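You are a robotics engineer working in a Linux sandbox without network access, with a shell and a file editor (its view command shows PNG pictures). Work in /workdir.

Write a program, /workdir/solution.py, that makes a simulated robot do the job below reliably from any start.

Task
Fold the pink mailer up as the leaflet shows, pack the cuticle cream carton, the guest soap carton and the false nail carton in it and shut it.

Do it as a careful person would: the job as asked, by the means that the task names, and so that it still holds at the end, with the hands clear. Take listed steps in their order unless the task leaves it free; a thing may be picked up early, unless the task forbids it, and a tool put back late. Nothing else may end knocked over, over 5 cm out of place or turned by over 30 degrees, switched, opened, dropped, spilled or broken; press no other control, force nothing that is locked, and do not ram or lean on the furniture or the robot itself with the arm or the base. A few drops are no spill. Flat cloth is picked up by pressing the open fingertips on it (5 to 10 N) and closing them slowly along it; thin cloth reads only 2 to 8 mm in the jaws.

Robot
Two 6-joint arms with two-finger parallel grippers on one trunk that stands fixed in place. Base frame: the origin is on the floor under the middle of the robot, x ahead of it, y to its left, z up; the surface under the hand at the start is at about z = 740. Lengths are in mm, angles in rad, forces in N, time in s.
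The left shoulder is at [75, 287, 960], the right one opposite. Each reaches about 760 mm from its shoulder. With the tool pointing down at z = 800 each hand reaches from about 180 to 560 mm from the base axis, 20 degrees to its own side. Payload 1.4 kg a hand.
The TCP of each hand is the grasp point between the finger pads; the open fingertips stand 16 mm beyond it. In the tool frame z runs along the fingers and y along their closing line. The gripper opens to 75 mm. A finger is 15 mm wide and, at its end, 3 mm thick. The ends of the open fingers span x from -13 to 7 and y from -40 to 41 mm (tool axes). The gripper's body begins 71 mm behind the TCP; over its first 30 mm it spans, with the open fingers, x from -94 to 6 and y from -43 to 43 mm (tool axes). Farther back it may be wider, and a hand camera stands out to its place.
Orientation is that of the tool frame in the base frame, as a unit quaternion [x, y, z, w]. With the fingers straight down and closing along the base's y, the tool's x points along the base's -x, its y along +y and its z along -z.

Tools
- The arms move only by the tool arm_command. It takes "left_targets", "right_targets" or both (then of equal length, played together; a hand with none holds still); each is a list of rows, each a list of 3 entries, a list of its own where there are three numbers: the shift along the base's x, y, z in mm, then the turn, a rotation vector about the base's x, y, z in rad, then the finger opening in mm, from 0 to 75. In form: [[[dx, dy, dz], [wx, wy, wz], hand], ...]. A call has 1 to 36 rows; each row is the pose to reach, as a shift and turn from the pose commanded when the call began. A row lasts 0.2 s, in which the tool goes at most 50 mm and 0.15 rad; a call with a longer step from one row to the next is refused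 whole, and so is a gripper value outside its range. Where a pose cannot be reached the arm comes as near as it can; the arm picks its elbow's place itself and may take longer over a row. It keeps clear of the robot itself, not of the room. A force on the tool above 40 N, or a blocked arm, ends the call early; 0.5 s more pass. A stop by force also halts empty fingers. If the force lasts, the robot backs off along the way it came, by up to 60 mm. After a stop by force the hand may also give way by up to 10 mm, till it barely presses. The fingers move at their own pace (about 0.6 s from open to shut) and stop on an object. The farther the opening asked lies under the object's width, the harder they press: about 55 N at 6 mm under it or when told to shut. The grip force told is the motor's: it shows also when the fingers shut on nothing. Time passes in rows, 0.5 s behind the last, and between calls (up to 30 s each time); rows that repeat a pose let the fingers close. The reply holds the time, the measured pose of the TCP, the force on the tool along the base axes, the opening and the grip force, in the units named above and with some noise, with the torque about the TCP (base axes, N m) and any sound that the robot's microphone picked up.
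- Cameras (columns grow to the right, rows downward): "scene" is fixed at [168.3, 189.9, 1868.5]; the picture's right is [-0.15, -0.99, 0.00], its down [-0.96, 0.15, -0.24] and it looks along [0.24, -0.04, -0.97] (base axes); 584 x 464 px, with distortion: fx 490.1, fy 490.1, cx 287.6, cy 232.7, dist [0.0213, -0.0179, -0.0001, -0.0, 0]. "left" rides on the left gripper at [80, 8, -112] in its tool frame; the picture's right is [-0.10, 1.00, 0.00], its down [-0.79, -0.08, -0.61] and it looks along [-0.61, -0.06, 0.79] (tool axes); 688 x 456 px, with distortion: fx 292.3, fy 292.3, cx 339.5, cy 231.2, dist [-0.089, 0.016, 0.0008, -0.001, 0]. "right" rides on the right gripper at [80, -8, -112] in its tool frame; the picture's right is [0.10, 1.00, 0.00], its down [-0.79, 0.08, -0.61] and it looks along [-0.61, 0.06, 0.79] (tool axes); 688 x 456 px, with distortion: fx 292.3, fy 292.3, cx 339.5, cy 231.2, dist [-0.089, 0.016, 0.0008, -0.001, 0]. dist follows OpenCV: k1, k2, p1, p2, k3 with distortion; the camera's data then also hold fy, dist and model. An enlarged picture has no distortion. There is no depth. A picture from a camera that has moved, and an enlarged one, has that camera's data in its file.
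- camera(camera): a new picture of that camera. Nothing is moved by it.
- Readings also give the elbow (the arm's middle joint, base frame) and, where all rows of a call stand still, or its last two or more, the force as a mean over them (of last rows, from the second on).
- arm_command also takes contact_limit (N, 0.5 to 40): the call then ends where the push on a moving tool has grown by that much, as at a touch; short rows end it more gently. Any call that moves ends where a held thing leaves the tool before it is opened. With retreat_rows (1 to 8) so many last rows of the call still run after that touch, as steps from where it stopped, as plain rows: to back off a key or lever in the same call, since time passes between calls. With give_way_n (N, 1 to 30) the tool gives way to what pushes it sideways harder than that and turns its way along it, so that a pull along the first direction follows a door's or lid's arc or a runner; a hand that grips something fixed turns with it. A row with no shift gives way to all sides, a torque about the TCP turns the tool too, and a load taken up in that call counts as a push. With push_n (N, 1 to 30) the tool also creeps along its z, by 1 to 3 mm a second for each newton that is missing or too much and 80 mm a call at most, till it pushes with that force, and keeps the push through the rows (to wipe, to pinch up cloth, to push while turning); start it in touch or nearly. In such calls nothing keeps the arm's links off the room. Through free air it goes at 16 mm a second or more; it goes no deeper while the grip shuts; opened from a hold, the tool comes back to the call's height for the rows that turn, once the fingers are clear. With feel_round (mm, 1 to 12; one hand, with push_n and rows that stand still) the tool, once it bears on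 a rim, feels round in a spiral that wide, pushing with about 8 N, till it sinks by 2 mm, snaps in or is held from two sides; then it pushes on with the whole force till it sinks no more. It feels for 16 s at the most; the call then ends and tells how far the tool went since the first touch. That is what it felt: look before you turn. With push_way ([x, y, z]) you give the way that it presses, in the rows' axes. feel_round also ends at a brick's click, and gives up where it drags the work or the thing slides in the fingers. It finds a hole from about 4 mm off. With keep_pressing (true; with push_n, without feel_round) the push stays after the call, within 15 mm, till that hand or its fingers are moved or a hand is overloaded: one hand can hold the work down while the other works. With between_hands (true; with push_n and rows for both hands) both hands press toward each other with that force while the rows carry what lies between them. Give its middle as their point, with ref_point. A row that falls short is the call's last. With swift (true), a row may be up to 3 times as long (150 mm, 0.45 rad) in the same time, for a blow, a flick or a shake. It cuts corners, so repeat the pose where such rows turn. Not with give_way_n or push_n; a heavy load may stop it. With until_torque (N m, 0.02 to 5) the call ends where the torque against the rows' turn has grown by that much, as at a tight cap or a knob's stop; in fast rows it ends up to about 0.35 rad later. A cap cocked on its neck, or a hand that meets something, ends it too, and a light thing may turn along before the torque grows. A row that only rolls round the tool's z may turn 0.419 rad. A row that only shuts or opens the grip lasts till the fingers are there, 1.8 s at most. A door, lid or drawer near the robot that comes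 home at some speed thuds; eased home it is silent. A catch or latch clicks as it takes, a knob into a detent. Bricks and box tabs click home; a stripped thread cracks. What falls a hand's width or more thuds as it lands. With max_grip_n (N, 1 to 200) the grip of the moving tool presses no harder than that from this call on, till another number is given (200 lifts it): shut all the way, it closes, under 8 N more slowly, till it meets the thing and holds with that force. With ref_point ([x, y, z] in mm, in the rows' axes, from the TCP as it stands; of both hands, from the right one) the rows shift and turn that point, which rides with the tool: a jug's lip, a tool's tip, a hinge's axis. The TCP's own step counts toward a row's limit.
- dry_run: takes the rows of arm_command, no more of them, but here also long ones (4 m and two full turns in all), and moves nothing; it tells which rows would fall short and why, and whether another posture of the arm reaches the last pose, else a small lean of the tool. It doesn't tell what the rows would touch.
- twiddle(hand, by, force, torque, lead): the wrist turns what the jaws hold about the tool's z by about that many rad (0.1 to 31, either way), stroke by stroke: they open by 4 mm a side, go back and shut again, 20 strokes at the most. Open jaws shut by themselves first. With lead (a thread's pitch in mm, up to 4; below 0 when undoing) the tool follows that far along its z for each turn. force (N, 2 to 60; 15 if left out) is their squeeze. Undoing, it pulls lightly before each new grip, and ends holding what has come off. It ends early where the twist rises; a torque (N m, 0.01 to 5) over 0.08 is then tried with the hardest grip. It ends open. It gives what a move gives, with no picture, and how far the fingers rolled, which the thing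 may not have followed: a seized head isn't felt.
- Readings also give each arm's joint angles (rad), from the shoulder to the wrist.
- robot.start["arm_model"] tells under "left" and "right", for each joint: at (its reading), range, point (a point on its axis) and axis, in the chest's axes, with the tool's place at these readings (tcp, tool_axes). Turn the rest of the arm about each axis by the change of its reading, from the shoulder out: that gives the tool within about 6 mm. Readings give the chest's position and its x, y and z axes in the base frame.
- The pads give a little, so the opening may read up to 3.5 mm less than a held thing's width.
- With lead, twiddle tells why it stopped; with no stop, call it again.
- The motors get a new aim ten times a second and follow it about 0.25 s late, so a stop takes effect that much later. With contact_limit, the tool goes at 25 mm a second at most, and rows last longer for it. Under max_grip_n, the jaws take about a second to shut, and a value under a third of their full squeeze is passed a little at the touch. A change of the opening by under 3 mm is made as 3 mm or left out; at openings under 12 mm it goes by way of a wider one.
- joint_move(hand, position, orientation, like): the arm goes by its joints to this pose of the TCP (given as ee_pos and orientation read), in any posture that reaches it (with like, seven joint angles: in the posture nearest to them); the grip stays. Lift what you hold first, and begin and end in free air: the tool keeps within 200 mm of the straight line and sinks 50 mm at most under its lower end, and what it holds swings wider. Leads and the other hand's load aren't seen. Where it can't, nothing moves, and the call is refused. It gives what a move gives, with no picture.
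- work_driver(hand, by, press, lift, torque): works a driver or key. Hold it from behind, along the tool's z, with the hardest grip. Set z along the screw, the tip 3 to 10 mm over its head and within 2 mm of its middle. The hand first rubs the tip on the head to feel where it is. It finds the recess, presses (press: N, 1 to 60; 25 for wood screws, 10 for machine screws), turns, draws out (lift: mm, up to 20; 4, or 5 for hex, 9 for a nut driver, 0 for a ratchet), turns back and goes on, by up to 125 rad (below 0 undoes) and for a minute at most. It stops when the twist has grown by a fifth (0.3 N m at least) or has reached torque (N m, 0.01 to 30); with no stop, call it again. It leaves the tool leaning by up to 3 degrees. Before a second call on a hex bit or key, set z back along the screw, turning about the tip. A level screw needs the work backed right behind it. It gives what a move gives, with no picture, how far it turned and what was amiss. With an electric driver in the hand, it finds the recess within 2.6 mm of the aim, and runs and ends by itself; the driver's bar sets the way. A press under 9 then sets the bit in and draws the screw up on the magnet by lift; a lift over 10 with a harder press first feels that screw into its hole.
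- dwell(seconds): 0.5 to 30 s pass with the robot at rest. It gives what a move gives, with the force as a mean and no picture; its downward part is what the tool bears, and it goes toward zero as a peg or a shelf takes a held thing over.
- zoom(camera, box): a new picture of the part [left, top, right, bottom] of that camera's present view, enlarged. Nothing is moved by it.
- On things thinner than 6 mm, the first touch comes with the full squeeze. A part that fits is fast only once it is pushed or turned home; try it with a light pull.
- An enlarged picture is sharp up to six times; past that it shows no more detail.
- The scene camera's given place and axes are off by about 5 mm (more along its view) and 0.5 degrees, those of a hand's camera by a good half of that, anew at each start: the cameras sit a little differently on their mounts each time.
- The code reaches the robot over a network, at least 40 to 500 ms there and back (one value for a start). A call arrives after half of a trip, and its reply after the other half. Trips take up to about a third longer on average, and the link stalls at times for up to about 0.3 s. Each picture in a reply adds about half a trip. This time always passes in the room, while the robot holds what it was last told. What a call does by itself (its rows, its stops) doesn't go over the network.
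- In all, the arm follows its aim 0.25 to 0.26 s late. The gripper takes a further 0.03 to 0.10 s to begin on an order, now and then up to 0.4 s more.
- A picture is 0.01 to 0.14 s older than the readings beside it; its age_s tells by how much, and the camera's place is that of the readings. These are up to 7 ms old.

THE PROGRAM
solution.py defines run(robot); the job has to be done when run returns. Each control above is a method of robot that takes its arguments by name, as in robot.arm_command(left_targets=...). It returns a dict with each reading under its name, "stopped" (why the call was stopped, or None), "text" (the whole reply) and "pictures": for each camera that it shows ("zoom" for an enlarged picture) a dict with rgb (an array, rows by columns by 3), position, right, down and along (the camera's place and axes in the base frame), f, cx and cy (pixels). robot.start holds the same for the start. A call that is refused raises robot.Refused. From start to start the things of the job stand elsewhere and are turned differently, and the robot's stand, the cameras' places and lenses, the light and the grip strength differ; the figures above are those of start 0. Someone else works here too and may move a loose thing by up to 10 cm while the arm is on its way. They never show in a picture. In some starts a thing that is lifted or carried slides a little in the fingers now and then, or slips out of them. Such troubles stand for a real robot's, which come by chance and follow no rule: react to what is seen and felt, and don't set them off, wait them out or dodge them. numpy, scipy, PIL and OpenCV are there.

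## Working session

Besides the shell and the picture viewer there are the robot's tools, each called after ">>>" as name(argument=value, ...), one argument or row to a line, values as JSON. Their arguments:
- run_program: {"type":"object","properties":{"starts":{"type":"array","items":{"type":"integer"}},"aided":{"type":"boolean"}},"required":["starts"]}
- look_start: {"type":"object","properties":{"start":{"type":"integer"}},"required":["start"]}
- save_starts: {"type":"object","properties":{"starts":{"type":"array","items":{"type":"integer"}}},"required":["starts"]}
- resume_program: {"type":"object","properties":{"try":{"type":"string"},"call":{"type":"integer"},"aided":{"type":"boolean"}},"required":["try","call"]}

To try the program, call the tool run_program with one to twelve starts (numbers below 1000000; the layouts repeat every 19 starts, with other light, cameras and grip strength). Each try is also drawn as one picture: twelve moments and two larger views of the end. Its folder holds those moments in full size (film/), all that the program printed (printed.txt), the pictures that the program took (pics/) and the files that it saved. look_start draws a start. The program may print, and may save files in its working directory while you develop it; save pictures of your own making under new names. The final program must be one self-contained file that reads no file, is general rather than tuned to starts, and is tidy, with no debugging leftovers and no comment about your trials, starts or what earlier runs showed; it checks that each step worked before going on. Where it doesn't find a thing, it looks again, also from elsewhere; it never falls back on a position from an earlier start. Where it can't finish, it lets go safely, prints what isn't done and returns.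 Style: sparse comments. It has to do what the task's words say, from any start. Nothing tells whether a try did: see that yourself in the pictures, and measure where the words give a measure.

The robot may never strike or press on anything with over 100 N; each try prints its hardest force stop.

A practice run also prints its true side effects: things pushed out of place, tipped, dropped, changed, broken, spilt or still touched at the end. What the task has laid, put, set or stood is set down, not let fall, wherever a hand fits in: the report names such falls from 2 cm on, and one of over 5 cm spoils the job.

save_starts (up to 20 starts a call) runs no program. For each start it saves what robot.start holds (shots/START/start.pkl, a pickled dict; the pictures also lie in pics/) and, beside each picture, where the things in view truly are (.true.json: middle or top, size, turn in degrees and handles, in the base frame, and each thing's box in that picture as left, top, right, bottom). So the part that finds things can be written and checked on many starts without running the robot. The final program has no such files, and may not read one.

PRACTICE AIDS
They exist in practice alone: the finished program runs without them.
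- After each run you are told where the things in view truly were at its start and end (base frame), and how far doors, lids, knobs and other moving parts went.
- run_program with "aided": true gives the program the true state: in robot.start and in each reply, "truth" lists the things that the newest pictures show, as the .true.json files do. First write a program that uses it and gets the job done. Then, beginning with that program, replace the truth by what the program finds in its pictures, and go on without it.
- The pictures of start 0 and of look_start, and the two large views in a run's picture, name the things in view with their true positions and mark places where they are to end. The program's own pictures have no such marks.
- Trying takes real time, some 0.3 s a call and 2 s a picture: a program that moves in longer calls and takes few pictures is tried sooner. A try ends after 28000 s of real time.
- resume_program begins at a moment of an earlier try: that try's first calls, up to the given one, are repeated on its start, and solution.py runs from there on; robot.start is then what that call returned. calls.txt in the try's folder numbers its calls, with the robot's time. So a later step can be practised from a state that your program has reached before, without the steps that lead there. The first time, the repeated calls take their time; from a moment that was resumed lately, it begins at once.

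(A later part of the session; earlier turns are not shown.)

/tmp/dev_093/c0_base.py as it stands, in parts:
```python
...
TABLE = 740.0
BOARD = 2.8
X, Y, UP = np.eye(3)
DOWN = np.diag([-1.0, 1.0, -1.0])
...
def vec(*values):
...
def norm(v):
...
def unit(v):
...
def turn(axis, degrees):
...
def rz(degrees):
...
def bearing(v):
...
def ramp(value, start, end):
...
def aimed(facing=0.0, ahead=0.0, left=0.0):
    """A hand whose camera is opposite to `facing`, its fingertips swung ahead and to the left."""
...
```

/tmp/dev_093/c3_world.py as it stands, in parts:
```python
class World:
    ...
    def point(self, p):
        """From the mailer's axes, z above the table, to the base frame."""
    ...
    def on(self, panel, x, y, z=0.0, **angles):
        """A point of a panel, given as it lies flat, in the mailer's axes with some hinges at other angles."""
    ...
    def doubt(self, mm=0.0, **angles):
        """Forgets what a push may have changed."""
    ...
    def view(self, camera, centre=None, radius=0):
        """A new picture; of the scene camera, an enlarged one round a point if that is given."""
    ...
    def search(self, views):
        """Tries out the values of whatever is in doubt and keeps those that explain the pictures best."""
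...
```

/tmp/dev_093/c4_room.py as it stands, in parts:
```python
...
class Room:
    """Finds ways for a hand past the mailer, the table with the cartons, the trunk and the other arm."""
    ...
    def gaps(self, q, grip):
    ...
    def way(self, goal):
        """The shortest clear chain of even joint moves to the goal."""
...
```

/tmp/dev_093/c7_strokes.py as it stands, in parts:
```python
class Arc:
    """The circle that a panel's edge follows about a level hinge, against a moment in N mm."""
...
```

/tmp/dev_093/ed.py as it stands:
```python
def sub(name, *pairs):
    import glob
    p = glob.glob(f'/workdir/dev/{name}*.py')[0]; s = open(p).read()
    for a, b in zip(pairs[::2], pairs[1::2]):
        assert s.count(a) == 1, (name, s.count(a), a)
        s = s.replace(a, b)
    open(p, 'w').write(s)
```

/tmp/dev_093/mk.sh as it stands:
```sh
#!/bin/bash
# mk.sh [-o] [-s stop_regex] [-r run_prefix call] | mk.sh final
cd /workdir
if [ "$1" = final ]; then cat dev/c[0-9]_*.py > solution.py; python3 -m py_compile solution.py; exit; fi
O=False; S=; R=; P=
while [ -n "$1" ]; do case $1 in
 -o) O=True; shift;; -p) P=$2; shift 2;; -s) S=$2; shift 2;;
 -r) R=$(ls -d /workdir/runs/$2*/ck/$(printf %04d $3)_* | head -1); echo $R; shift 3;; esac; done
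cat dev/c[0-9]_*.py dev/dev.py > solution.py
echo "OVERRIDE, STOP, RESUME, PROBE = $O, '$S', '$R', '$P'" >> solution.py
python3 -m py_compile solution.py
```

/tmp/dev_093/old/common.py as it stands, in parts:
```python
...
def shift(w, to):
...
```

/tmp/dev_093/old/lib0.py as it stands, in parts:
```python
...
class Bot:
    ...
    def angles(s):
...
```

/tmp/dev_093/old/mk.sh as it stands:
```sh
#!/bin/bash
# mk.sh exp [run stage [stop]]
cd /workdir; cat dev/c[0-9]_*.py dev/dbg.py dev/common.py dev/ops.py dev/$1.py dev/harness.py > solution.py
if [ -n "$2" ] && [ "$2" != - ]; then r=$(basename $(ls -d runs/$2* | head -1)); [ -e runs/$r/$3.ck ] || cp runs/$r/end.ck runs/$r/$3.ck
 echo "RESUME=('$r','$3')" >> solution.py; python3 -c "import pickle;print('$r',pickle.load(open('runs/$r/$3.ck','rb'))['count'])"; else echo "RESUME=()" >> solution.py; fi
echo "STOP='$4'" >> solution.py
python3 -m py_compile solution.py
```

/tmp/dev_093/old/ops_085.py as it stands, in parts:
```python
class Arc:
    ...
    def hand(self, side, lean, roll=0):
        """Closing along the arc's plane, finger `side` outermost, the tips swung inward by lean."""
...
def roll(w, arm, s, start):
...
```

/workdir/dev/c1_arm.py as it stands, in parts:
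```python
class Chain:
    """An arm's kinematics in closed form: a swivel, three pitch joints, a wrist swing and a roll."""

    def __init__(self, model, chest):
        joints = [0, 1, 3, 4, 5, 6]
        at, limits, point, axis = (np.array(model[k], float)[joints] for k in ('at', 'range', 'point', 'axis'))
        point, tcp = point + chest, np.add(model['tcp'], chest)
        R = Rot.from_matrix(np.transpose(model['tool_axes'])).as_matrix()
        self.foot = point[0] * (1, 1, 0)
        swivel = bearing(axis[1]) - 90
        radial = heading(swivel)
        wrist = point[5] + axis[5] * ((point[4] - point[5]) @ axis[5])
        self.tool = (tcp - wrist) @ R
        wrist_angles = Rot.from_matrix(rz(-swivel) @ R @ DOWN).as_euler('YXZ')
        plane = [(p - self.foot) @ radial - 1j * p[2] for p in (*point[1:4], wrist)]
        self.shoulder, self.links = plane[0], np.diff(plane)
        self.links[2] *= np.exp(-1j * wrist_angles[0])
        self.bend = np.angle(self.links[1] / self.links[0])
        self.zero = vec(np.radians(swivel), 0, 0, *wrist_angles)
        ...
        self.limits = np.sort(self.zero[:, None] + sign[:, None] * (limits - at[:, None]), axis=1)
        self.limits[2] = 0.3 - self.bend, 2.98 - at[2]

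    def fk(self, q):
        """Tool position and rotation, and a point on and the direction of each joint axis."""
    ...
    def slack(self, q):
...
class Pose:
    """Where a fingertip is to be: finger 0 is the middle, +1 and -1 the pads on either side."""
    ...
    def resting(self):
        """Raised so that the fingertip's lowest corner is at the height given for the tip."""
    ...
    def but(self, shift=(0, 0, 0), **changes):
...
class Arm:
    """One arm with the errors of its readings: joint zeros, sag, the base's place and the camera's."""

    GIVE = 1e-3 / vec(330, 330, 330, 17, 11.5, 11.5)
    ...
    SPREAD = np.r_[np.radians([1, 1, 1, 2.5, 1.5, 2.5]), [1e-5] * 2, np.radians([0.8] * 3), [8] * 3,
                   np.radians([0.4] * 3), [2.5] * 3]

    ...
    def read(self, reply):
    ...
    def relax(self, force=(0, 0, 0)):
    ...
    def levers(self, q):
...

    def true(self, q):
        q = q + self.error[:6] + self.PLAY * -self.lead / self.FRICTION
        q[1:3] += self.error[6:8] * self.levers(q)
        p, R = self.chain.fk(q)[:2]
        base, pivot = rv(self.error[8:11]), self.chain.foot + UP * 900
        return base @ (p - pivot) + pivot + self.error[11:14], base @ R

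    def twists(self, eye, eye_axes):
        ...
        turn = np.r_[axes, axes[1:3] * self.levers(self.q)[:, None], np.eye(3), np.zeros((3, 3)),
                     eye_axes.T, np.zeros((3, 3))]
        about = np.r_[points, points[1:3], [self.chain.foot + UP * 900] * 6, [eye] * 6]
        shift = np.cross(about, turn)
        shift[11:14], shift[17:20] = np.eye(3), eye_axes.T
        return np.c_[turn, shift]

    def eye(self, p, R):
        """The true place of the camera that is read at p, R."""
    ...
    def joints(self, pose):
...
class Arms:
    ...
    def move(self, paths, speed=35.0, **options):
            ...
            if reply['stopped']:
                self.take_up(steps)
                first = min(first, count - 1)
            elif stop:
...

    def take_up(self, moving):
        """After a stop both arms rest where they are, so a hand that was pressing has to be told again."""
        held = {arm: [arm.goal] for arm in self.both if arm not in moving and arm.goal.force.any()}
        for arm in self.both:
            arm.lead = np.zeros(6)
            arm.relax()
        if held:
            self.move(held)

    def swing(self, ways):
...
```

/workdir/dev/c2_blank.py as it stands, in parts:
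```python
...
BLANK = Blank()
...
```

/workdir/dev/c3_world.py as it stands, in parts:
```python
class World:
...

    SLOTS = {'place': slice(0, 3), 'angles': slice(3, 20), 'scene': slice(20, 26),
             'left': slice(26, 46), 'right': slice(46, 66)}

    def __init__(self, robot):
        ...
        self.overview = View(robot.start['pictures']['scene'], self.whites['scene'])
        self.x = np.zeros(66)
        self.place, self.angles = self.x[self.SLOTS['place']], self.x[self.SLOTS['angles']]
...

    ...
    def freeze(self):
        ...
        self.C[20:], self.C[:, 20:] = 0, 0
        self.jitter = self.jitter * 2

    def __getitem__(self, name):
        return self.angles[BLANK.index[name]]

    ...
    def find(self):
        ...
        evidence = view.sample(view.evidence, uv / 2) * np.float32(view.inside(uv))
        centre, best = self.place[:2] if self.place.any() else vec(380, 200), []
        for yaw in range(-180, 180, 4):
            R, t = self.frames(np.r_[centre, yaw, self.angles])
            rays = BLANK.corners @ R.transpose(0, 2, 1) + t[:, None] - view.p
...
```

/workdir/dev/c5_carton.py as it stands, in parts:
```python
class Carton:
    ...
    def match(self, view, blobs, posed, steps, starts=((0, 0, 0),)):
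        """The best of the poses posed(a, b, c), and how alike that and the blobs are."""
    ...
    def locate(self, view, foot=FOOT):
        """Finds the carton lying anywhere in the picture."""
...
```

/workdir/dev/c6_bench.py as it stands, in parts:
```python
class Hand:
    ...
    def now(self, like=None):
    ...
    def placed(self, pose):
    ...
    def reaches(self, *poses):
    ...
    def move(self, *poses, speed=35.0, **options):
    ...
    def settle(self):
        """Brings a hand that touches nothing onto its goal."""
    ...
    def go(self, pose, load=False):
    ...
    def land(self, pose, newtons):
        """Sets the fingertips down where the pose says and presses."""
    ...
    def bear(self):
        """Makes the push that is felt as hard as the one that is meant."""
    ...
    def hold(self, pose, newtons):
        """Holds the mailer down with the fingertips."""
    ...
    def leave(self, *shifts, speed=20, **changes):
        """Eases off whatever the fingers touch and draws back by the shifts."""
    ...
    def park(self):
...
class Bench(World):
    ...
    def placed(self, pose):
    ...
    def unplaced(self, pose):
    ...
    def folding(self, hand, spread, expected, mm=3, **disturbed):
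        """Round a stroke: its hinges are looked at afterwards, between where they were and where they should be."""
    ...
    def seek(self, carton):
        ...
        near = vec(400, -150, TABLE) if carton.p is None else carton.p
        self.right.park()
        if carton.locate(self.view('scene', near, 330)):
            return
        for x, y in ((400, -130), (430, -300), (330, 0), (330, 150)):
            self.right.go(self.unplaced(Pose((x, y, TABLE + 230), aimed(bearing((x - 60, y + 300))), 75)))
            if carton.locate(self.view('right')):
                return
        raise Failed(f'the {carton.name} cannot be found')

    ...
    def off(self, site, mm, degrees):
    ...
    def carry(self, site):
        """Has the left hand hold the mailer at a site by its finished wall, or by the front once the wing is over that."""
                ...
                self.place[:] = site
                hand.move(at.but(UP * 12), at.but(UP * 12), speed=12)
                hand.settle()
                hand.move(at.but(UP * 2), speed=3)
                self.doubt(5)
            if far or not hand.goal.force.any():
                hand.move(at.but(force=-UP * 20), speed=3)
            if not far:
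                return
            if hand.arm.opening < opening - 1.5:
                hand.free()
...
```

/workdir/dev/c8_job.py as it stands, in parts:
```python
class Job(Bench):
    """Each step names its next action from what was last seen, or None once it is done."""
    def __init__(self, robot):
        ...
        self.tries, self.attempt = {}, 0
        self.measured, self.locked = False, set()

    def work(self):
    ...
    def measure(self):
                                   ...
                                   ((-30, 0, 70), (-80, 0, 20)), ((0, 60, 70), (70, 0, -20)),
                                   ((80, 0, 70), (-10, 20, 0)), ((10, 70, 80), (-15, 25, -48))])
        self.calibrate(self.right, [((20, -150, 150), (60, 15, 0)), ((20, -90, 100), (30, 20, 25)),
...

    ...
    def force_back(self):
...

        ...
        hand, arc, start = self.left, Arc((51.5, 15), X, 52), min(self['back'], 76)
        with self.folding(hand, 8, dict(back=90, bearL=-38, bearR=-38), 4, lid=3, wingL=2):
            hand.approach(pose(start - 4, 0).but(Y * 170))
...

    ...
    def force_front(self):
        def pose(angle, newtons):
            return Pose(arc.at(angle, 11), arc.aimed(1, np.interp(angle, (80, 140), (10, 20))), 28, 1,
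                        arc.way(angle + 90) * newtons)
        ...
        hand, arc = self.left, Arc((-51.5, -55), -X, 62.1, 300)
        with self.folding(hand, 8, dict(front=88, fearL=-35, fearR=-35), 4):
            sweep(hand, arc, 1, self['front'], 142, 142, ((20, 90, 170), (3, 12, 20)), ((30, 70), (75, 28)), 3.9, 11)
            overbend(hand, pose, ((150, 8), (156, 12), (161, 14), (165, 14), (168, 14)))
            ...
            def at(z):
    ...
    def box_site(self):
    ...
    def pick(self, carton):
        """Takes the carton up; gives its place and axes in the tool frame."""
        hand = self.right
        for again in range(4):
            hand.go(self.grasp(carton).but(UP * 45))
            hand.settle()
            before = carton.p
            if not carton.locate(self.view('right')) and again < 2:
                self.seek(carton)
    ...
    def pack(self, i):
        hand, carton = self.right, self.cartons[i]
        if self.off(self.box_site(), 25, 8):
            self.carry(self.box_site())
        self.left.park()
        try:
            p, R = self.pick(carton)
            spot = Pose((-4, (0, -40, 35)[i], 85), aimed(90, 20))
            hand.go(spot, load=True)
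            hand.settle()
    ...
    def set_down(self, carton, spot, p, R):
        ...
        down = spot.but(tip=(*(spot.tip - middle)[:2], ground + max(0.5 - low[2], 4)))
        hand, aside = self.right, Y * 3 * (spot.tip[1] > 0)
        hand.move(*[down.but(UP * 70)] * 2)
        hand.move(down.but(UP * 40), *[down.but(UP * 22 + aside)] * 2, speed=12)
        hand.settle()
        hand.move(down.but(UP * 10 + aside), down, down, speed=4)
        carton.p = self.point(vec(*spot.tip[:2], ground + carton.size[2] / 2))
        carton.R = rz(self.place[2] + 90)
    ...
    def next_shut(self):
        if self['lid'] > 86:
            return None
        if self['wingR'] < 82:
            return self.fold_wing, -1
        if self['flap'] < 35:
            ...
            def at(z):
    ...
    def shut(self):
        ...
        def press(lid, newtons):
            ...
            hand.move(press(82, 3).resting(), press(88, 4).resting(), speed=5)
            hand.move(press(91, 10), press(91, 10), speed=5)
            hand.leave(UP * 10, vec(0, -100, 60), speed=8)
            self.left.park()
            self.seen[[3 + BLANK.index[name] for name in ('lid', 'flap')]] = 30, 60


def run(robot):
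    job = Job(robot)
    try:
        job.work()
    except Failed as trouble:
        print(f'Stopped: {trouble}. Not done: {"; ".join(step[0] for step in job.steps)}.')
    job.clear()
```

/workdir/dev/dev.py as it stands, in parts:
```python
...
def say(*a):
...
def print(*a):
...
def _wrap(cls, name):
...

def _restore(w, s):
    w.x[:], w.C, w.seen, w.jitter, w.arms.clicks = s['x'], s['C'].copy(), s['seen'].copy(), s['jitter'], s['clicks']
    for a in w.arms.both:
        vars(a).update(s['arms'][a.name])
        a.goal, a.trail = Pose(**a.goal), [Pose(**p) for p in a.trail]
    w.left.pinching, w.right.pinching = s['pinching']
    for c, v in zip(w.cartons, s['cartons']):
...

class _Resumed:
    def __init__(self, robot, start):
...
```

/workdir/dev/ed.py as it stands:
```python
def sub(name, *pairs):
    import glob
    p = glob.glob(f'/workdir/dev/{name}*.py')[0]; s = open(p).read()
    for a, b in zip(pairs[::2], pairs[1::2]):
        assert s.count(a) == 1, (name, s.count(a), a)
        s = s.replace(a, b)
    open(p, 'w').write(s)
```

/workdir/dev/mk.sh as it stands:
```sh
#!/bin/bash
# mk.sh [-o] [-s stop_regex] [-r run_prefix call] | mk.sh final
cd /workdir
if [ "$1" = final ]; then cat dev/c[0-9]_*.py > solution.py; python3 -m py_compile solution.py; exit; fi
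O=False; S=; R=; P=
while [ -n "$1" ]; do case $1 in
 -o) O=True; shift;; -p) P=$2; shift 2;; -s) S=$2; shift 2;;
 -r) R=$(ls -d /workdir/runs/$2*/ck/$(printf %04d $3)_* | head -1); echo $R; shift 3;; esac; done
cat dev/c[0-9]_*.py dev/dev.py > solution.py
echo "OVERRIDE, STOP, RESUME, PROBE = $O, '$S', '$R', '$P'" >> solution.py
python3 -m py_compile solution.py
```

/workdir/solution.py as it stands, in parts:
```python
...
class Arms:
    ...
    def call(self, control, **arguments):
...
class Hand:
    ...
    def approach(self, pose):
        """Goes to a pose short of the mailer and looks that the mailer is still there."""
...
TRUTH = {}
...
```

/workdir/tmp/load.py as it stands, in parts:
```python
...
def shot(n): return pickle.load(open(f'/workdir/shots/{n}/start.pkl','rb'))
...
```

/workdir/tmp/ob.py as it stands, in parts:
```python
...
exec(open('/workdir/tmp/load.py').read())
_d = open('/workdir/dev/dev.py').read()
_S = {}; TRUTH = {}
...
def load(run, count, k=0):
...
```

```bash
cd /workdir; cat > tmp/peel.py <<'E'
import sys,glob,re,pickle
for pat in sys.argv[2:]:
  for d in sorted(glob.glob('/workdir/runs/'+pat+'*')):
    try: tr=[l for l in open(d+'/trace.txt') if re.match(r'\[\d+\] peel<'+sys.argv[1],l)]
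    except: continue
    log=open(d+'/log.txt').read().split('\n')
    groups=[]
    for l in tr:
        n=int(re.match(r'\[(\d+)',l)[1])
        if not groups or n-groups[-1][-1][0]>1: groups.append([])
        nums=lambda k:[float(v) for v in re.search(k+r' \[([^\]]*)\]',l)[1].split()]
        groups[-1].append((n,nums('tip'),nums('F'),float(re.search(r' g ([\d.]+)',l)[1]),nums('err')))
    for g in groups:
        n=g[-1][0]; obs=[f for f in sorted(glob.glob(d+'/obs/*')) if int(f.split('/')[-1][:4])>n]
        res=''
        if obs:
            T=pickle.load(open(obs[0],'rb'))['truth']
            res=' '.join(f"{k}={T[k][1]['now']:.1f}" for k in (('front',) if 'front' in sys.argv[1] else ('innerL','topL','outerL') if g[0][1][1]>0 else ('innerR','topR','outerR')) if k in T)
        k=0 if 'front' in sys.argv[1] else 1
        print(d.split('/')[-1].replace('start',''),g[0][0],' | '.join(f"{x[1][k]:.0f},{x[1][2]:.0f} F{x[2][2]:.0f} g{x[3]:.0f}" for x in g),res)
E
python3 tmp/peel.py peel_front 093 095 096; python3 tmp/peel.py peel_side 096
```

```text
093_11 163 -51,1 F16 g63 | -50,1 F13 g62 | -58,-0 F25 g74 | -55,2 F14 g58 | -46,-3 F13 g48 | -54,0 F19 g74 front=3.7
093_11 194 -51,1 F16 g64 | -50,1 F12 g60 | -54,0 F15 g75 | -52,1 F20 g60 | -51,0 F12 g59 | -55,0 F17 g75 front=12.0
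093_16 147 -50,2 F14 g64 | -47,-0 F10 g49 | -55,1 F23 g75 | -53,1 F20 g60 | -50,0 F12 g59 | -55,1 F22 g75 front=11.0
093_17 256 -50,-0 F15 g61 | -50,0 F16 g60 | -54,-1 F17 g75 | -51,-0 F17 g60 | -51,0 F12 g59 | -56,-0 F20 g75 front=10.7
093_5 144 -48,1 F20 g67 | -47,1 F14 g66 | -48,1 F18 g75 | -49,1 F18 g66 | -49,1 F11 g59 | -54,1 F18 g75 front=13.0
095_2 149 -46,2 F18 g68 | -45,3 F16 g67 | -48,1 F17 g75 | -48,2 F15 g66 | -42,-1 F10 g50 | -50,2 F19 g75 front=8.8
095_3 134 -48,1 F16 g65 | -47,1 F14 g64 | -50,0 F16 g75 | -49,1 F20 g64 | -44,-3 F11 g49 | -52,-0 F17 g74 front=4.4
095_3 155 -46,0 F22 g67 | -46,1 F13 g64 | -49,0 F15 g75 | -48,0 F20 g64 | -46,0 F14 g59 | -51,1 F18 g75 front=12.3
095_4 170 -48,1 F19 g65 | -45,-1 F9 g50 | -54,1 F19 g75 | -51,1 F18 g60 | -47,-4 F13 g46 | -55,0 F18 g75 front=0.1
095_4 194 -51,1 F15 g61 | -50,0 F15 g60 | -54,-0 F16 g75 | -53,1 F16 g60 | -52,1 F14 g58 | -57,1 F20 g75 front=11.0
095_6 128 -48,1 F17 g65 | -44,-0 F10 g50 | -53,0 F20 g75 | -49,1 F16 g59 | -46,1 F13 g58 | -52,1 F18 g74 front=10.2
095_7 117 -48,1 F18 g68 | -45,0 F10 g53 | -53,1 F21 g75 | -52,1 F18 g60 | -51,1 F12 g59 | -55,1 F22 g75 front=11.0
095_9 131 -50,1 F13 g63 | -51,0 F12 g60 | -55,-0 F21 g75 | -52,0 F16 g60 | -45,-4 F11 g47 | -53,-0 F17 g75 front=4.6
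095_9 154 -49,1 F14 g64 | -48,0 F13 g63 | -51,0 F16 g74 | -50,1 F17 g63 | -48,1 F16 g58 | -54,0 F18 g74 front=12.4
096_1 176 -49,1 F13 g65 | -43,-2 F11 g48 | -53,-1 F28 g74 | -51,0 F22 g64 | -45,-3 F10 g50 | -54,-0 F26 g74 front=0.7
096_1 196 -47,0 F14 g66 | -46,0 F16 g66 | -48,-0 F19 g75 | -48,0 F21 g66 | -42,-3 F8 g49 | -50,-0 F22 g75 front=12.7
096_19 115 -47,1 F21 g67 | -46,1 F19 g66 | -47,1 F18 g75 | -48,1 F20 g64 | -47,2 F13 g57 | -53,0 F19 g75 front=11.6
096_29 134 -48,1 F14 g65 | -45,-1 F11 g51 | -53,0 F19 g75 | -51,1 F23 g59 | -50,1 F12 g58 | -54,1 F19 g73 front=10.9
096_31 134 -48,2 F16 g67 | -45,1 F12 g55 | -52,2 F18 g75 | -52,2 F19 g63 | -45,-2 F9 g46 | -55,1 F20 g75 front=5.1
096_31 154 -47,2 F17 g68 | -48,2 F16 g65 | -50,2 F20 g75 | -50,2 F20 g62 | -50,1 F14 g59 | -54,2 F19 g75 front=15.2
096_32 251 -47,0 F20 g65 | -44,-1 F14 g50 | -53,-0 F21 g74 | -50,0 F18 g60 | -49,0 F13 g59 | -54,0 F20 g75 front=10.5
096_34 143 -49,1 F15 g63 | -48,0 F17 g62 | -51,1 F18 g75 | -51,1 F18 g61 | -51,0 F12 g60 | -54,1 F20 g74 front=12.8
096_36 261 -49,1 F13 g64 | -44,-2 F17 g49 | -53,-0 F20 g75 | -51,0 F20 g60 | -46,-3 F14 g48 | -55,-0 F20 g74 front=0.0
096_36 284 -48,1 F17 g64 | -50,0 F16 g61 | -53,-0 F17 g75 | -51,0 F18 g61 | -50,1 F12 g59 | -55,0 F22 g74 front=13.2
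096_37 181 -50,1 F13 g64 | -45,-2 F11 g49 | -53,-0 F25 g75 | -51,-0 F20 g62 | -46,-4 F12 g48 | -57,-1 F28 g74 front=0.0
096_37 205 -49,0 F18 g66 | -48,0 F18 g64 | -51,-1 F22 g75 | -50,-0 F21 g65 | -43,-3 F7 g48 | -52,-0 F23 g75 front=9.5
096_8 130 -48,1 F17 g68 | -42,-1 F9 g49 | -52,-1 F26 g75 | -50,1 F18 g67 | -42,-4 F13 g47 | -54,-0 F28 g74 front=0.8
096_8 153 -52,1 F15 g65 | -47,-1 F8 g49 | -57,-1 F28 g74 | -54,1 F18 g52 | -51,-4 F10 g48 | -50,-4 F10 g49 front=0.0
096_8 184 -54,1 F15 g63 | -47,-2 F12 g49 | -58,-0 F26 g74 | -56,0 F18 g51 | -54,-4 F10 g47 | -66,-2 F30 g74 front=0.0
096_8 227 -52,1 F13 g62 | -48,-1 F11 g50 | -56,-0 F22 g75 | -54,0 F21 g59 | -49,-5 F10 g46 | -57,-0 F26 g74 front=0.0
096_8 248 -50,1 F18 g67 | -43,-1 F9 g48 | -53,-0 F25 g74 | -52,1 F18 g66 | -44,-4 F10 g46 | -56,-0 F27 g75 front=1.1
096_8 289 -51,1 F14 g65 | -47,-1 F10 g48 | -58,-1 F27 g75 | -53,1 F18 g60 | -50,-0 F12 g60 | -56,-0 F26 g75 front=10.8
096_1 467 151,3 F11 g69 | 150,1 F23 g66 | 154,2 F17 g75 | 153,2 F15 g63 | 150,1 F13 g62 | 159,2 F18 g75 innerL=7.8 topL=-0.4 outerL=0.0
096_1 681 -153,2 F20 g69 | -143,-0 F20 g48 | -154,1 F19 g74 | -154,2 F20 g66 | -146,-0 F17 g50 | -156,1 F20 g75 innerR=1.7 topR=0.1 outerR=-0.0
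096_1 708 -152,2 F19 g70 | -148,2 F21 g63 | -155,1 F19 g75 | -154,2 F21 g69 | -144,-1 F17 g49 | -155,1 F19 g73 innerR=4.2 topR=0.1 outerR=-0.0
096_19 341 154,3 F17 g64 | 152,2 F26 g63 | 157,3 F18 g75 | 155,3 F18 g63 | 152,3 F14 g62 | 157,3 F18 g73 innerL=10.4 topL=-0.0 outerL=0.0
096_19 545 -152,3 F17 g63 | -149,2 F20 g63 | -156,2 F21 g75 | -153,2 F20 g60 | -150,1 F17 g58 | -157,2 F20 g74 innerR=7.8 topR=-1.0 outerR=0.1
096_29 354 156,4 F9 g61 | 155,2 F24 g59 | 162,3 F18 g75 | 157,3 F15 g58 | 154,2 F13 g58 | 163,3 F18 g73 innerL=8.5 topL=-1.5 outerL=0.2
096_29 619 -154,2 F16 g66 | -149,1 F20 g63 | -155,2 F20 g75 | -154,2 F20 g63 | -151,1 F18 g56 | -159,1 F20 g73 innerR=8.0 topR=-1.4 outerR=0.2
096_31 395 156,4 F12 g66 | 154,3 F25 g63 | 159,4 F19 g75 | 156,4 F15 g62 | 154,3 F12 g59 | 161,4 F18 g73 innerL=11.7 topL=-0.4 outerL=0.0
096_31 609 -153,3 F18 g66 | -149,2 F20 g65 | -154,2 F19 g75 | -154,3 F20 g64 | -149,2 F18 g64 | -158,2 F20 g73 innerR=10.5 topR=-0.2 outerR=-0.0
096_32 502 155,2 F15 g66 | 147,-1 F23 g48 | 156,2 F18 g75 | 156,2 F16 g67 | 151,2 F15 g62 | 157,2 F18 g75 innerL=8.1 topL=0.0 outerL=-0.0
096_32 685 -153,2 F19 g70 | -143,-0 F18 g48 | -153,2 F20 g75 | -153,2 F22 g69 | -142,-2 F19 g51 | -154,1 F19 g73 innerR=0.5 topR=0.1 outerR=-0.0
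096_32 709 -150,2 F18 g69 | -147,2 F22 g66 | -151,2 F21 g75 | -150,2 F19 g67 | -147,2 F17 g63 | -152,1 F21 g73 innerR=7.1 topR=0.1 outerR=-0.0
096_34 371 155,4 F10 g63 | 153,2 F21 g58 | 160,3 F18 g75 | 156,3 F17 g59 | 153,1 F13 g58 | 161,3 F18 g75 innerL=8.6 topL=-1.6 outerL=0.1
096_34 587 -154,2 F18 g66 | -149,1 F20 g63 | -155,1 F20 g75 | -153,2 F21 g62 | -149,2 F18 g61 | -156,1 F20 g74 innerR=11.0 topR=-0.1 outerR=0.0
096_36 525 154,2 F14 g64 | 151,0 F26 g64 | 156,2 F18 g74 | 155,2 F14 g62 | 153,1 F10 g58 | 160,2 F18 g75 innerL=7.7 topL=-0.7 outerL=0.1
096_36 779 -154,1 F16 g61 | -152,-0 F20 g58 | -162,1 F20 g74 | -155,2 F19 g56 | -152,0 F18 g55 | -162,1 F19 g74 innerR=7.6 topR=-1.6 outerR=0.2
```

```bash
cd /workdir; cp -r dev tmp/dev_before_A; grep -h "stopped in\|left the tool" runs/096*/trace.txt | sed 's/.* g [0-9.]* //' | cut -c1-260 | sed 's/[0-9.]\+/N/g' | sort | uniq -c | sort -rn | head -12
cd dev; cat > /tmp/e1.py <<'E'
from ed import sub
sub('c1',
"""np.radians([0.4] * 3), [2.5] * 3]""", """np.radians([0.4] * 3), [2.5] * 3, 15]""",
'''    """One arm with the errors of its readings: joint zeros, sag, the base's place and the camera's."""''',
'''    """One arm with the errors of its readings: joint zeros, sag, the base's place, the camera's, and its reach."""''',
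"""    def true(self, q):
        q = q + self.error[:6] + self.PLAY * -self.lead / self.FRICTION
        q[1:3] += self.error[6:8] * self.levers(q)
        p, R = self.chain.fk(q)[:2]
""",
"""    def stretch(self, q, points):
        return unit(points[3] - points[1]) / (1 + ((q[2] + self.chain.bend) / 0.5) ** 2)

    def true(self, read):
        q = read + self.error[:6] + self.PLAY * -self.lead / self.FRICTION
        q[1:3] += self.error[6:8] * self.levers(q)
        p, R, points, _ = self.chain.fk(q)
        p = p + self.error[20] * self.stretch(read, points)
""",
"""eye_axes.T, np.zeros((3, 3))]""", """eye_axes.T, np.zeros((4, 3))]""",
"""[eye] * 6]""", """[eye] * 7]""",
"""        shift[11:14], shift[17:20] = np.eye(3), eye_axes.T
""", """        shift[11:14], shift[17:20], shift[20] = np.eye(3), eye_axes.T, self.stretch(self.q, points)
""",
"""        self.limits[2] = 0.3 - self.bend, 2.98 - at[2]
""", """        self.limits[2] = self.STRAIGHT - self.bend, 2.98 - at[2]
""",
'''a wrist swing and a roll."""
''', '''a wrist swing and a roll."""

    STRAIGHT = 0.3
''',
"""                self.take_up(steps)
""", """                self.take_up(steps, stop)
""",
'''    def take_up(self, moving):
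        """After a stop both arms rest where they are, so a hand that was pressing has to be told again."""
        held = {arm: [arm.goal] for arm in self.both if arm not in moving and arm.goal.force.any()}
        for arm in self.both:
            arm.lead = np.zeros(6)
            arm.relax()
        if held:
            self.move(held)
''',
'''    def take_up(self, moving, stop):
        """After a stop the arms that moved rest where they are; the other is told again if it has given way."""
        for arm in moving:
            arm.lead = np.zeros(6)
            arm.relax()
        for arm in self.both:
            goal, push = arm.goal, -UP * max(arm.felt[2], 0)
            if arm not in moving and (arm.name in stop or push[2] > goal.force[2] / 2):
                arm.relax(push)
                arm.goal.force = push
                self.move({arm: [goal]})
''')
sub('c3',
"""'left': slice(26, 46), 'right': slice(46, 66)}""", """'left': slice(26, 47), 'right': slice(47, 68)}""",
"""np.zeros(66)""", """np.zeros(68)""",
"""        self.jitter = self.jitter * 2
""", """        self.jitter = self.jitter * 2
        for arm in self.arms.both:
            arm.chain.limits[2, 0] = Chain.STRAIGHT - arm.chain.bend - 0.01 * min(arm.error[20], 0)
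""",
"""        centre, best = self.place[:2] if self.place.any() else vec(380, 200), []
        for yaw in range(-180, 180, 4):
""", """        centre, span = (self.place[:2], 76) if self.place.any() else (vec(380, 200), 180)
        best = []
        for yaw in self.place[2] + np.arange(-span, span, 4):
""")
sub('c6',
"""        self.right.park()
        if carton.locate(self.view('scene', near, 330)):
            return
        for x, y in ((400, -130), (430, -300), (330, 0), (330, 150)):
            self.right.go(self.unplaced(Pose((x, y, TABLE + 230), aimed(bearing((x - 60, y + 300))), 75)))
            if carton.locate(self.view('right')):
                return
""", """        self.right.park()
        if carton.locate(self.view('scene', near, 330)):
            return
        for x, y in ((270, -250), (400, -130), (430, -330), (270, -70), (330, 150)):
            self.right.go(self.unplaced(Pose((x, y, TABLE + 230), aimed(bearing((x - 60, y + 300))), 75)))
            if carton.locate(self.view('right')) or carton.locate(self.view('scene', near, 330)):
                return
""",
"""                hand.move(at.but(UP * 12), at.but(UP * 12), speed=12)
                hand.settle()
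                hand.move(at.but(UP * 2), speed=3)
                self.doubt(5)
            if far or not hand.goal.force.any():
                hand.move(at.but(force=-UP * 20), speed=3)
            if not far:
                return
""", """                hand.move(at.but(UP * 12), speed=12)
                hand.land(at.but(UP * 3), 20)
                self.doubt(5)
            elif not hand.goal.force.any():
                hand.move(at.but(force=-UP * 20), speed=3)
            hand.bear()
            if not far:
                return
""")
sub('c8',
"""        self.measured, self.locked = False, set()
""", """        self.measured, self.locked, self.closed = False, set(), False
""",
"""((80, 0, 70), (-10, 20, 0)), ((10, 70, 80), (-15, 25, -48))])""",
"""((80, 0, 70), (-10, 20, 0)), ((10, 70, 80), (-15, 25, -48)),
                                   ((85, 90, 90), (-15, 25, -50)), ((120, 110, 90), (-15, 25, -52))])""",
"""bearL=-38, bearR=-38), 4, lid=3, wingL=2):""", """bearL=-38, bearR=-38), 4, lid=3, wingL=2, flap=2):""",
"""np.interp(angle, (80, 140), (10, 20))), 28, 1,""", """np.interp(angle, (80, 140), (10, 26))), 28, 1,""",
"""fearL=-35, fearR=-35), 4):""", """fearL=-35, fearR=-35), 4, back=4, lid=2, flap=4):""",
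"""((20, 90, 170), (3, 12, 20))""", """((20, 90, 140), (3, 12, 26))""",
"""            spot = Pose((-4, (0, -40, 35)[i], 85), aimed(90, 20))
""", """            spot = Pose((-4, 0, 85), aimed(90, 20))
""",
"""        hand, aside = self.right, Y * 3 * (spot.tip[1] > 0)
        hand.move(*[down.but(UP * 70)] * 2)
        hand.move(down.but(UP * 40), *[down.but(UP * 22 + aside)] * 2, speed=12)
        hand.settle()
        hand.move(down.but(UP * 10 + aside), down, down, speed=4)
""", """        hand = self.right
        hand.move(*[down.but(UP * (73 - ground))] * 2)
        hand.move(down.but(UP * 40), *[down.but(UP * 16)] * 2, speed=12)
        hand.settle()
        hand.move(down, down, speed=4)
""",
"""        if self['lid'] > 86:
            return None
        if self['wingR'] < 82:
""", """        if self['lid'] > 72:
            return None if self.closed else (self.press_lid,)
        if self['lid'] > 15:
            return self.shut,
        if self['wingR'] < 82:
""",
"""        if self.off(self.box_site(), 25, 8):
            self.carry(self.box_site())
        self.left.hold(""", """        if self.off(self.box_site(), 25, 8) and self['lid'] < 15:
            self.carry(self.box_site())
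        self.left.hold(""",
"""            hand.move(press(91, 10), press(91, 10), speed=5)
            hand.leave(UP * 10, vec(0, -100, 60), speed=8)
            self.left.park()
            self.seen[[3 + BLANK.index[name] for name in ('lid', 'flap')]] = 30, 60
""", '''            hand.move(press(91, 10), press(91, 10), speed=5)
            self.leave_lid()
            self.seen[[3 + BLANK.index[name] for name in ('lid', 'flap')]] = 30, 60

    def press_lid(self):
        with self.folding(self.right, 4, dict(lid=90)):
            self.right.hold(Pose((-25, -10, 72), aimed(90, 25)), 12 + 2 * self.attempt)
            self.leave_lid()

    def leave_lid(self):
        """The height of the fingertip that presses the lid tells whether that is home."""
        self.closed = self.right.now().tip[2] < 68
        self.right.leave(UP * 10, vec(0, -100, 60), speed=8)
        self.left.park()
''')
import re
p='/workdir/dev/dev.py'; s=open(p).read()
s=s.replace("""def _restore(w, s):
""","""def _restore(w, s):
    if len(s['x']) == 66:
        s['x'], s['C'] = np.insert(s['x'], (46, 66), 0), np.insert(np.insert(s['C'], (46, 66), 0, 0), (46, 66), 0, 1)
    for a in w.arms.both:
        a.chain.limits[2, 0] = Chain.STRAIGHT - a.chain.bend - 0.01 * min(s['x'][w.SLOTS[a.name]][20], 0) * (not s['C'][20:].any())
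""")
s=s.replace("""class _Resumed:""","""@_wrap(World, 'freeze')
def _(old, self):
    for a in self.arms.both:
        say('  cal', a.name, np.degrees(a.error[:6]), a.error[11:14], 'stretch', a.error[20].round(), np.sqrt(np.diag(self.C)[self.SLOTS[a.name]][20]).round(1))
    old(self)


@_wrap(Job, 'leave_lid')
def _(old, self):
    say('  lid tip', self.right.now().tip)
    old(self)


class _Resumed:""")
open(p,'w').write(s)
E
PYTHONPATH=. python3 /tmp/e1.py; cd ..; cat tmp/load.py; grep -n "== " runs/096_start8/log.txt | head -4
```

```text
     10 stopped in row N (right hand): the force on the tool passed its limit at N N (the readings are from after the stop); the commanded pose is now the measured one
      9 stopped in row N (left hand): the held thing left the tool; the commanded pose is now the measured one
      7 stopped in row N (right hand): the held thing left the tool; the commanded pose is now the measured one
      7 stopped in row N (left hand): the force on the tool passed its limit at N N (the readings are from after the stop); the commanded pose is now the measured one
import glob, pickle, json, os, time
for _f in sorted(glob.glob('/workdir/dev/c[0-9]_*.py')): exec(compile(open(_f).read(),_f,'exec'))
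np.set_printoptions(precision=2, suppress=True, linewidth=200)
def shot(n): return pickle.load(open(f'/workdir/shots/{n}/start.pkl','rb'))
def things(n): return {t['name']:t for t in json.load(open(glob.glob(f'/workdir/shots/{n}/pics/*scene*.true.json')[0]))['things'] if 'top' not in t}
1:[1] == measure t=4 cpu=1
35:[116] == peel_front t=168 cpu=8
38:[139] == peel_front t=202 cpu=9
44:[170] == peel_front t=265 cpu=11
```

```bash
cd /workdir; cat > tmp/far.py <<'E'
exec(open('/workdir/tmp/load.py').read())
class R: pass
for n in (0,8):
    r=R(); r.start=shot(n); j=Job(r)
    for y in (260,295,330):
        j.place[:]=351,y,-15; out=[]
        for shift,ang in [((60, 0, 90), (0, 25, -25)),((80, 0, 70), (-10, 20, 0)),((10, 70, 80), (-15, 25, -48)),((85, 90, 90), (-15, 25, -50)), ((120, 110, 90), (-15, 25, -52)),((135, 120, 90), (-15, 25, -52))]:
            p=j.unplaced(Pose(j.point(0*X)+shift,aimed(*ang))); pl=j.left.placed(p); q=j.left.arm.joints(pl)
            out.append(f"{np.degrees(q[2]+j.left.arm.chain.bend):.0f}/{np.degrees(norm(log(pl.R@j.placed(p).R.T))):.0f}{'' if j.left.reaches(p) else 'X'} gap{Room(j.left).gaps(q,0)[1]:.0f}")
        print(n,y,out)
    for x, y in ((270, -250), (400, -130), (430, -330), (270, -70), (330, 150)):
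        p=j.unplaced(Pose((x, y, TABLE + 230), aimed(bearing((x - 60, y + 300))), 75)); q=j.right.arm.joints(j.right.placed(p))
        print(x,y,j.right.reaches(p),np.degrees(j.right.arm.chain.slack(q)).round(),Room(j.right).gaps(q,75).round())
E
python3 tmp/far.py; timeout 500 python3 tmp/dry.py 0 14 2>&1 | tail -20
```

```text
0 260 ['110/0 gap86', '102/0 gap67', '85/0 gap75', '53/0 gap85', '46/12 gap85', '41/15 gap83']
0 295 ['108/0 gap86', '103/0 gap67', '78/0 gap75', '52/6 gap85', '45/18 gap83', '40/21 gap80']
0 330 ['104/0 gap86', '102/0 gap67', '69/0 gap75', '50/12 gap85', '44/24 gap82', '39/27 gap80']
270 -250 True [160.  85.  65.  11.  88. 118.] [395. 229. 104. 213.]
400 -130 True [146.  85.  29.   4.  88. 118.] [291. 228. 200. 126.]
430 -330 True [143.  88.  33.   5.  88. 118.] [425. 228. 203. 326.]
270 -70 True [125.  99.  50.   8.  88. 118.] [282. 229. 104.   9.]
330 150 True [114.  74.  12.  22.  88. 118.] [225. 226. 116. -72.]
8 260 ['110/0 gap86', '102/0 gap67', '85/0 gap75', '53/0 gap85', '46/12 gap85', '41/15 gap83']
8 295 ['108/0 gap86', '103/0 gap67', '78/0 gap75', '52/6 gap85', '45/18 gap83', '40/21 gap80']
8 330 ['104/0 gap86', '102/0 gap67', '69/0 gap75', '50/12 gap85', '44/24 gap82', '39/27 gap80']
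270 -250 True [160.  85.  65.  11.  88. 118.] [395. 229. 104. 307.]
400 -130 True [146.  85.  29.   4.  88. 118.] [291. 228. 200. 202.]
430 -330 True [143.  88.  33.   5.  88. 118.] [425. 228. 203. 412.]
270 -70 True [125.  99.  50.   8.  88. 118.] [282. 229. 104.  97.]
330 150 True [114.  74.  12.  22.  88. 118.] [225. 226. 116. -29.]
== start 0
   swivel -16.0 [399. 247.] -> [361. 220. -15.]
   drag [-11.  39.] -> [350. 260. -15.]
calls 529 rows 3731 26s {('force_front', 'left'): array([64.66, -0.46]), ('tuck_ear', 'left'): array([-8.24, 99.  ]), ('peel_side', 'left'): array([-6.94, 66.19]), ('raise_side', 'left'): array([-6.94, 66.99]), ('lock_side', 'left'): array([-6.94, 67.9 ]), ('pack', 'left'): array([-6.98, 99.  ])}
== start 14
   swivel -6.0 [399. 247.] -> [316. 286. -15.]
   drag [ 35. -27.] -> [351. 260. -15.]
calls 525 rows 3645 25s {('force_front', 'left'): array([65.26, -0.46]), ('tuck_ear', 'left'): array([-8.19, 99.  ]), ('peel_side', 'left'): array([-6.94, 66.24]), ('raise_side', 'left'): array([-6.94, 67.05]), ('lock_side', 'left'): array([-6.94, 67.95]), ('pack', 'left'): array([-6.98, 99.  ])}
```

```bash
cd /workdir; cat > tmp/far.py <<'E'
exec(open('/workdir/tmp/load.py').read())
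class R: pass
r=R(); r.start=shot(0); j=Job(r)
j.angles[BLANK.index['back']]=88; j.angles[BLANK.index['front']]=88
def info(p):
    pl=j.left.placed(p); q=j.left.arm.joints(pl)
    return f"{(pl.tip-j.point(0*X)).round()} th{np.degrees(q[2]+j.left.arm.chain.bend):.0f} lean{np.degrees(norm(log(pl.R@j.placed(p).R.T))):.0f}{'' if j.left.reaches(p) else 'X'} {np.degrees(j.left.arm.chain.slack(q)).round()}"
for y in (260,330):
    j.place[:]=351,y,-15
    s=1;end=1;ear='bearL';wall='back';lean=86
    def aim(angle): return rz(s * 30 * ramp(angle, 60, 150)) @ turn(-s * X, 56) @ aimed(0, 23)
    def pose(angle):
        tip=j.on(ear, end * 71, s * (85 + np.interp(angle, (0, 40, 120, 160), (37, 33, 33, 36))), -6.5, **{wall: lean - 4 * ramp(angle, 100, 160), ear: angle})
        if angle < 0: tip[1] = s * max(s * tip[1], 108)
        return Pose(tip, aim(angle))
    first=pose(-55).but(X*16)
    for p in (first.but(Y*48+UP*30),first.but(Y*32),first,pose(-20),pose(30),pose(90),pose(164)): print(y,info(p))
    for shift in ((90,90,60),(110,100,50),(120,110,50),(130,110,45),(140,120,45)):
        print(' st',info(j.unplaced(Pose(j.point(0*X)+shift,rz(-15)@aim(0)))))
print(np.degrees(log(rz(-15)@aim(0)@aimed(-15,23,-56).T)))
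for a in ((-15,23,-56),(-15,25,-52),(-48,48,-20),(-40,40,-38),(-15,38,-52)):
    print(a,np.degrees(norm(log(rz(-15)@aim(0)@aimed(*a).T))), aimed(*a)[:,2])
print((rz(-15)@aim(0))[:,2], Rot.from_matrix(rz(-15)@aim(0)@DOWN).as_euler('ZYX',degrees=True))
E
python3 tmp/far.py
```

```text
260 [140. 124.  48.] th30 lean6 [119.  43.  13.   5.  31.  71.]
260 [136. 109.  18.] th27 lean0 [121.  38.  10.   5.  32.  75.]
260 [127.  78.  18.] th45 lean0 [123.  47.  28.  19.  31.  80.]
260 [100.  95.  20.] th52 lean0 [120.  50.  34.  17.  32.  74.]
260 [ 71. 103.  22.] th60 lean0 [117.  54.  43.  18.  34.  70.]
260 [43. 83. 23.] th87 lean0 [116.  67.  69.  43.  30.  84.]
260 [50. 41. 23.] th120 lean0 [120.  80.  37.  74.  32. 106.]
 st [90. 90. 60.] th57 lean0 [120.  57.  40.  15.  32.  74.]
 st [110. 100.  50.] th46 lean0 [120.  51.  29.  11.  32.  74.]
 st [120. 110.  50.] th37 lean0 [120.  46.  20.   5.  33.  74.]
 st [130. 110.  45.] th31 lean0 [120.  43.  14.   4.  32.  74.]
 st [140. 120.  45.] th32 lean6 [119.  44.  15.   7.  31.  72.]
330 [140. 124.  48.] th26 lean21 [111.  43.   9.   5.  31.  57.]
330 [136. 109.  18.] th22 lean15 [113.  37.   5.   3.  32.  60.]
330 [127.  78.  18.] th31 lean9 [116.  41.  14.   7.  32.  65.]
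330 [100.  95.  20.] th38 lean9 [112.  44.  21.   7.  34.  60.]
330 [ 71. 103.  22.] th43 lean6 [110.  46.  26.   5.  36.  58.]
330 [43. 83. 23.] th67 lean0 [107.  57.  50.  22.  34.  70.]
330 [50. 41. 23.] th105 lean0 [110.  75.  52.  76.  29. 111.]
 st [90. 90. 60.] th45 lean9 [112.  52.  27.   5.  34.  60.]
 st [110. 100.  50.] th36 lean12 [112.  47.  19.   4.  33.  60.]
 st [120. 110.  50.] th32 lean15 [112.  45.  15.   4.  33.  59.]
 st [130. 110.  45.] th33 lean18 [112.  45.  16.   7.  31.  59.]
 st [140. 120.  45.] th28 lean21 [112.  44.  11.   7.  31.  58.]
[-1.1  10.57 18.67]
(-15, 23, -56) 21.482428616247745 [-0.   -0.86 -0.51]
(-15, 25, -52) 22.0897881083467 [ 0.05 -0.83 -0.56]
(-48, 48, -20) 56.538151735968114 [ 0.21 -0.75 -0.63]
(-40, 40, -38) 47.58100801169088 [-0.01 -0.8  -0.6 ]
(-15, 38, -52) 30.787456537800498 [ 0.16 -0.86 -0.49]
[ 0.18 -0.84 -0.51] [  4.39 -12.62 -58.16]
```

```bash
cd /workdir/dev; cat > /tmp/e2.py <<'E'
from ed import sub
sub('c8', """((85, 90, 90), (-15, 25, -50)), ((120, 110, 90), (-15, 25, -52))])""",
"""((100, 95, 55), (4, 13, -58)), ((135, 115, 45), (4, 13, -58))])""")
E
PYTHONPATH=. python3 /tmp/e2.py; cd ..; cat > tmp/ff.py <<'E'
exec(open('/workdir/tmp/load.py').read())
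class R: pass
r=R(); r.start=shot(0); j=Job(r)
j.angles[BLANK.index['back']]=92; j.place[:]=351,260,-15
hold=j.right.placed(Pose((0, -187, BOARD), aimed(90, 35), 75).resting()); j.right.arm.q=j.right.arm.joints(hold); j.right.arm.opening=75
for y in (-55,-48,-40):
  arc=Arc((-51.5, y), -X, 62.1, 300)
  for top in (20,26):
    out=[]
    for angle in (30,60,90,120,142,156,168):
        p=Pose(arc.at(angle, 11), arc.aimed(1, np.interp(angle, (20,90,140), (3,12,top))), 28, 1)
        q=j.left.arm.joints(j.left.placed(p)); g=Room(j.left).gaps(q,28)
        out.append(f"{g[3]:.0f}")
    print(y,top,out)
E
python3 tmp/ff.py
```

```text
-55 20 ['23', '26', '22', '13', '5', '-1', '-5']
-55 26 ['23', '26', '22', '14', '5', '-3', '-6']
-48 20 ['27', '30', '27', '19', '11', '5', '2']
-48 26 ['27', '30', '27', '20', '10', '4', '1']
-40 20 ['32', '36', '33', '26', '17', '13', '10']
-40 26 ['32', '36', '33', '26', '17', '11', '8']
```

```bash
cd /workdir/dev; PYTHONPATH=. python3 -c "
from ed import sub
sub('c8','Arc((-51.5, -55), -X, 62.1, 300)','Arc((-51.5, -48), -X, 62.1, 300)')"; cd ..; cat > tmp/xpeel.py <<'E'

def xpeel(hand, arc, finger, lift, inset, squeeze, lean=3, ff=15, pn=20, ahead=0.0, dwell=7):
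    def pose(angle, grip, squeeze=0):
        return Pose(foot, arc.aimed(finger, lean - angle, ahead), grip, -finger, -UP * ff, squeeze).resting()
    foot = arc.pivot - arc.out * inset + UP * BOARD / 2
    on = pose(0, 75).but(force=(0, 0, 0))
    hand.approach(on.but(UP * 40))
    hand.land(on, ff)
    foot = foot + hand.goal.tip - on.tip
    push, span = dict(push_n=pn, push_way=[0, 0, -1]), arc.radius + inset
    out = []
    def note():
        hand.arms.call('camera', camera=hand.name)
        g = hand.arm.opening; n = hand.now(); o = n.tip + n.R[:, 1] * finger * g
        out.append(f"{n.tip[0]:.0f},{n.tip[2]:.1f} o{o[2]:.1f} F{hand.arm.felt[2]:.0f} g{g:.0f} f{TRUTH['front'][1]['now']:.1f}")
    hand.move(*[pose(0, span, 20)] * dwell, max_grip_n=squeeze, **push); note()
    for a in (6, lift):
        hand.move(pose(a, span, 20), speed=6, **push); note()
    hand.move(pose(lift / 2, span, 20), pose(lift / 3, 75), pose(lift / 3, 75), pose(0, 75), speed=3, **push)
    hand.leave(UP * 40)
    return ' | '.join(out)


def peel_front(self):
    for k in VARIANTS:
        kw = dict(dict(lift=12, inset=6, squeeze=10), **k)
        try:
            say('VAR', k, xpeel(self.left, Arc((-51.5, 40), -X, 62.1), 1, **kw))
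        except Failed as e:
            say('VAR', k, e); self.left.leave(UP * 40)
    raise SystemExit
Job.peel_front = peel_front
VARIANTS = [{}, dict(lean=6), dict(ff=8), dict(inset=3), dict(squeeze=7), dict(ahead=10), dict(squeeze=14), dict(squeeze=14, pn=26, ff=20), dict(squeeze=18, pn=28, ff=20), {}]
E
bash dev/mk.sh -r 096_start8 116; cat tmp/xpeel.py >> solution.py
```

```text
/workdir/runs/096_start8/ck/0116_peel_front.pkl
```

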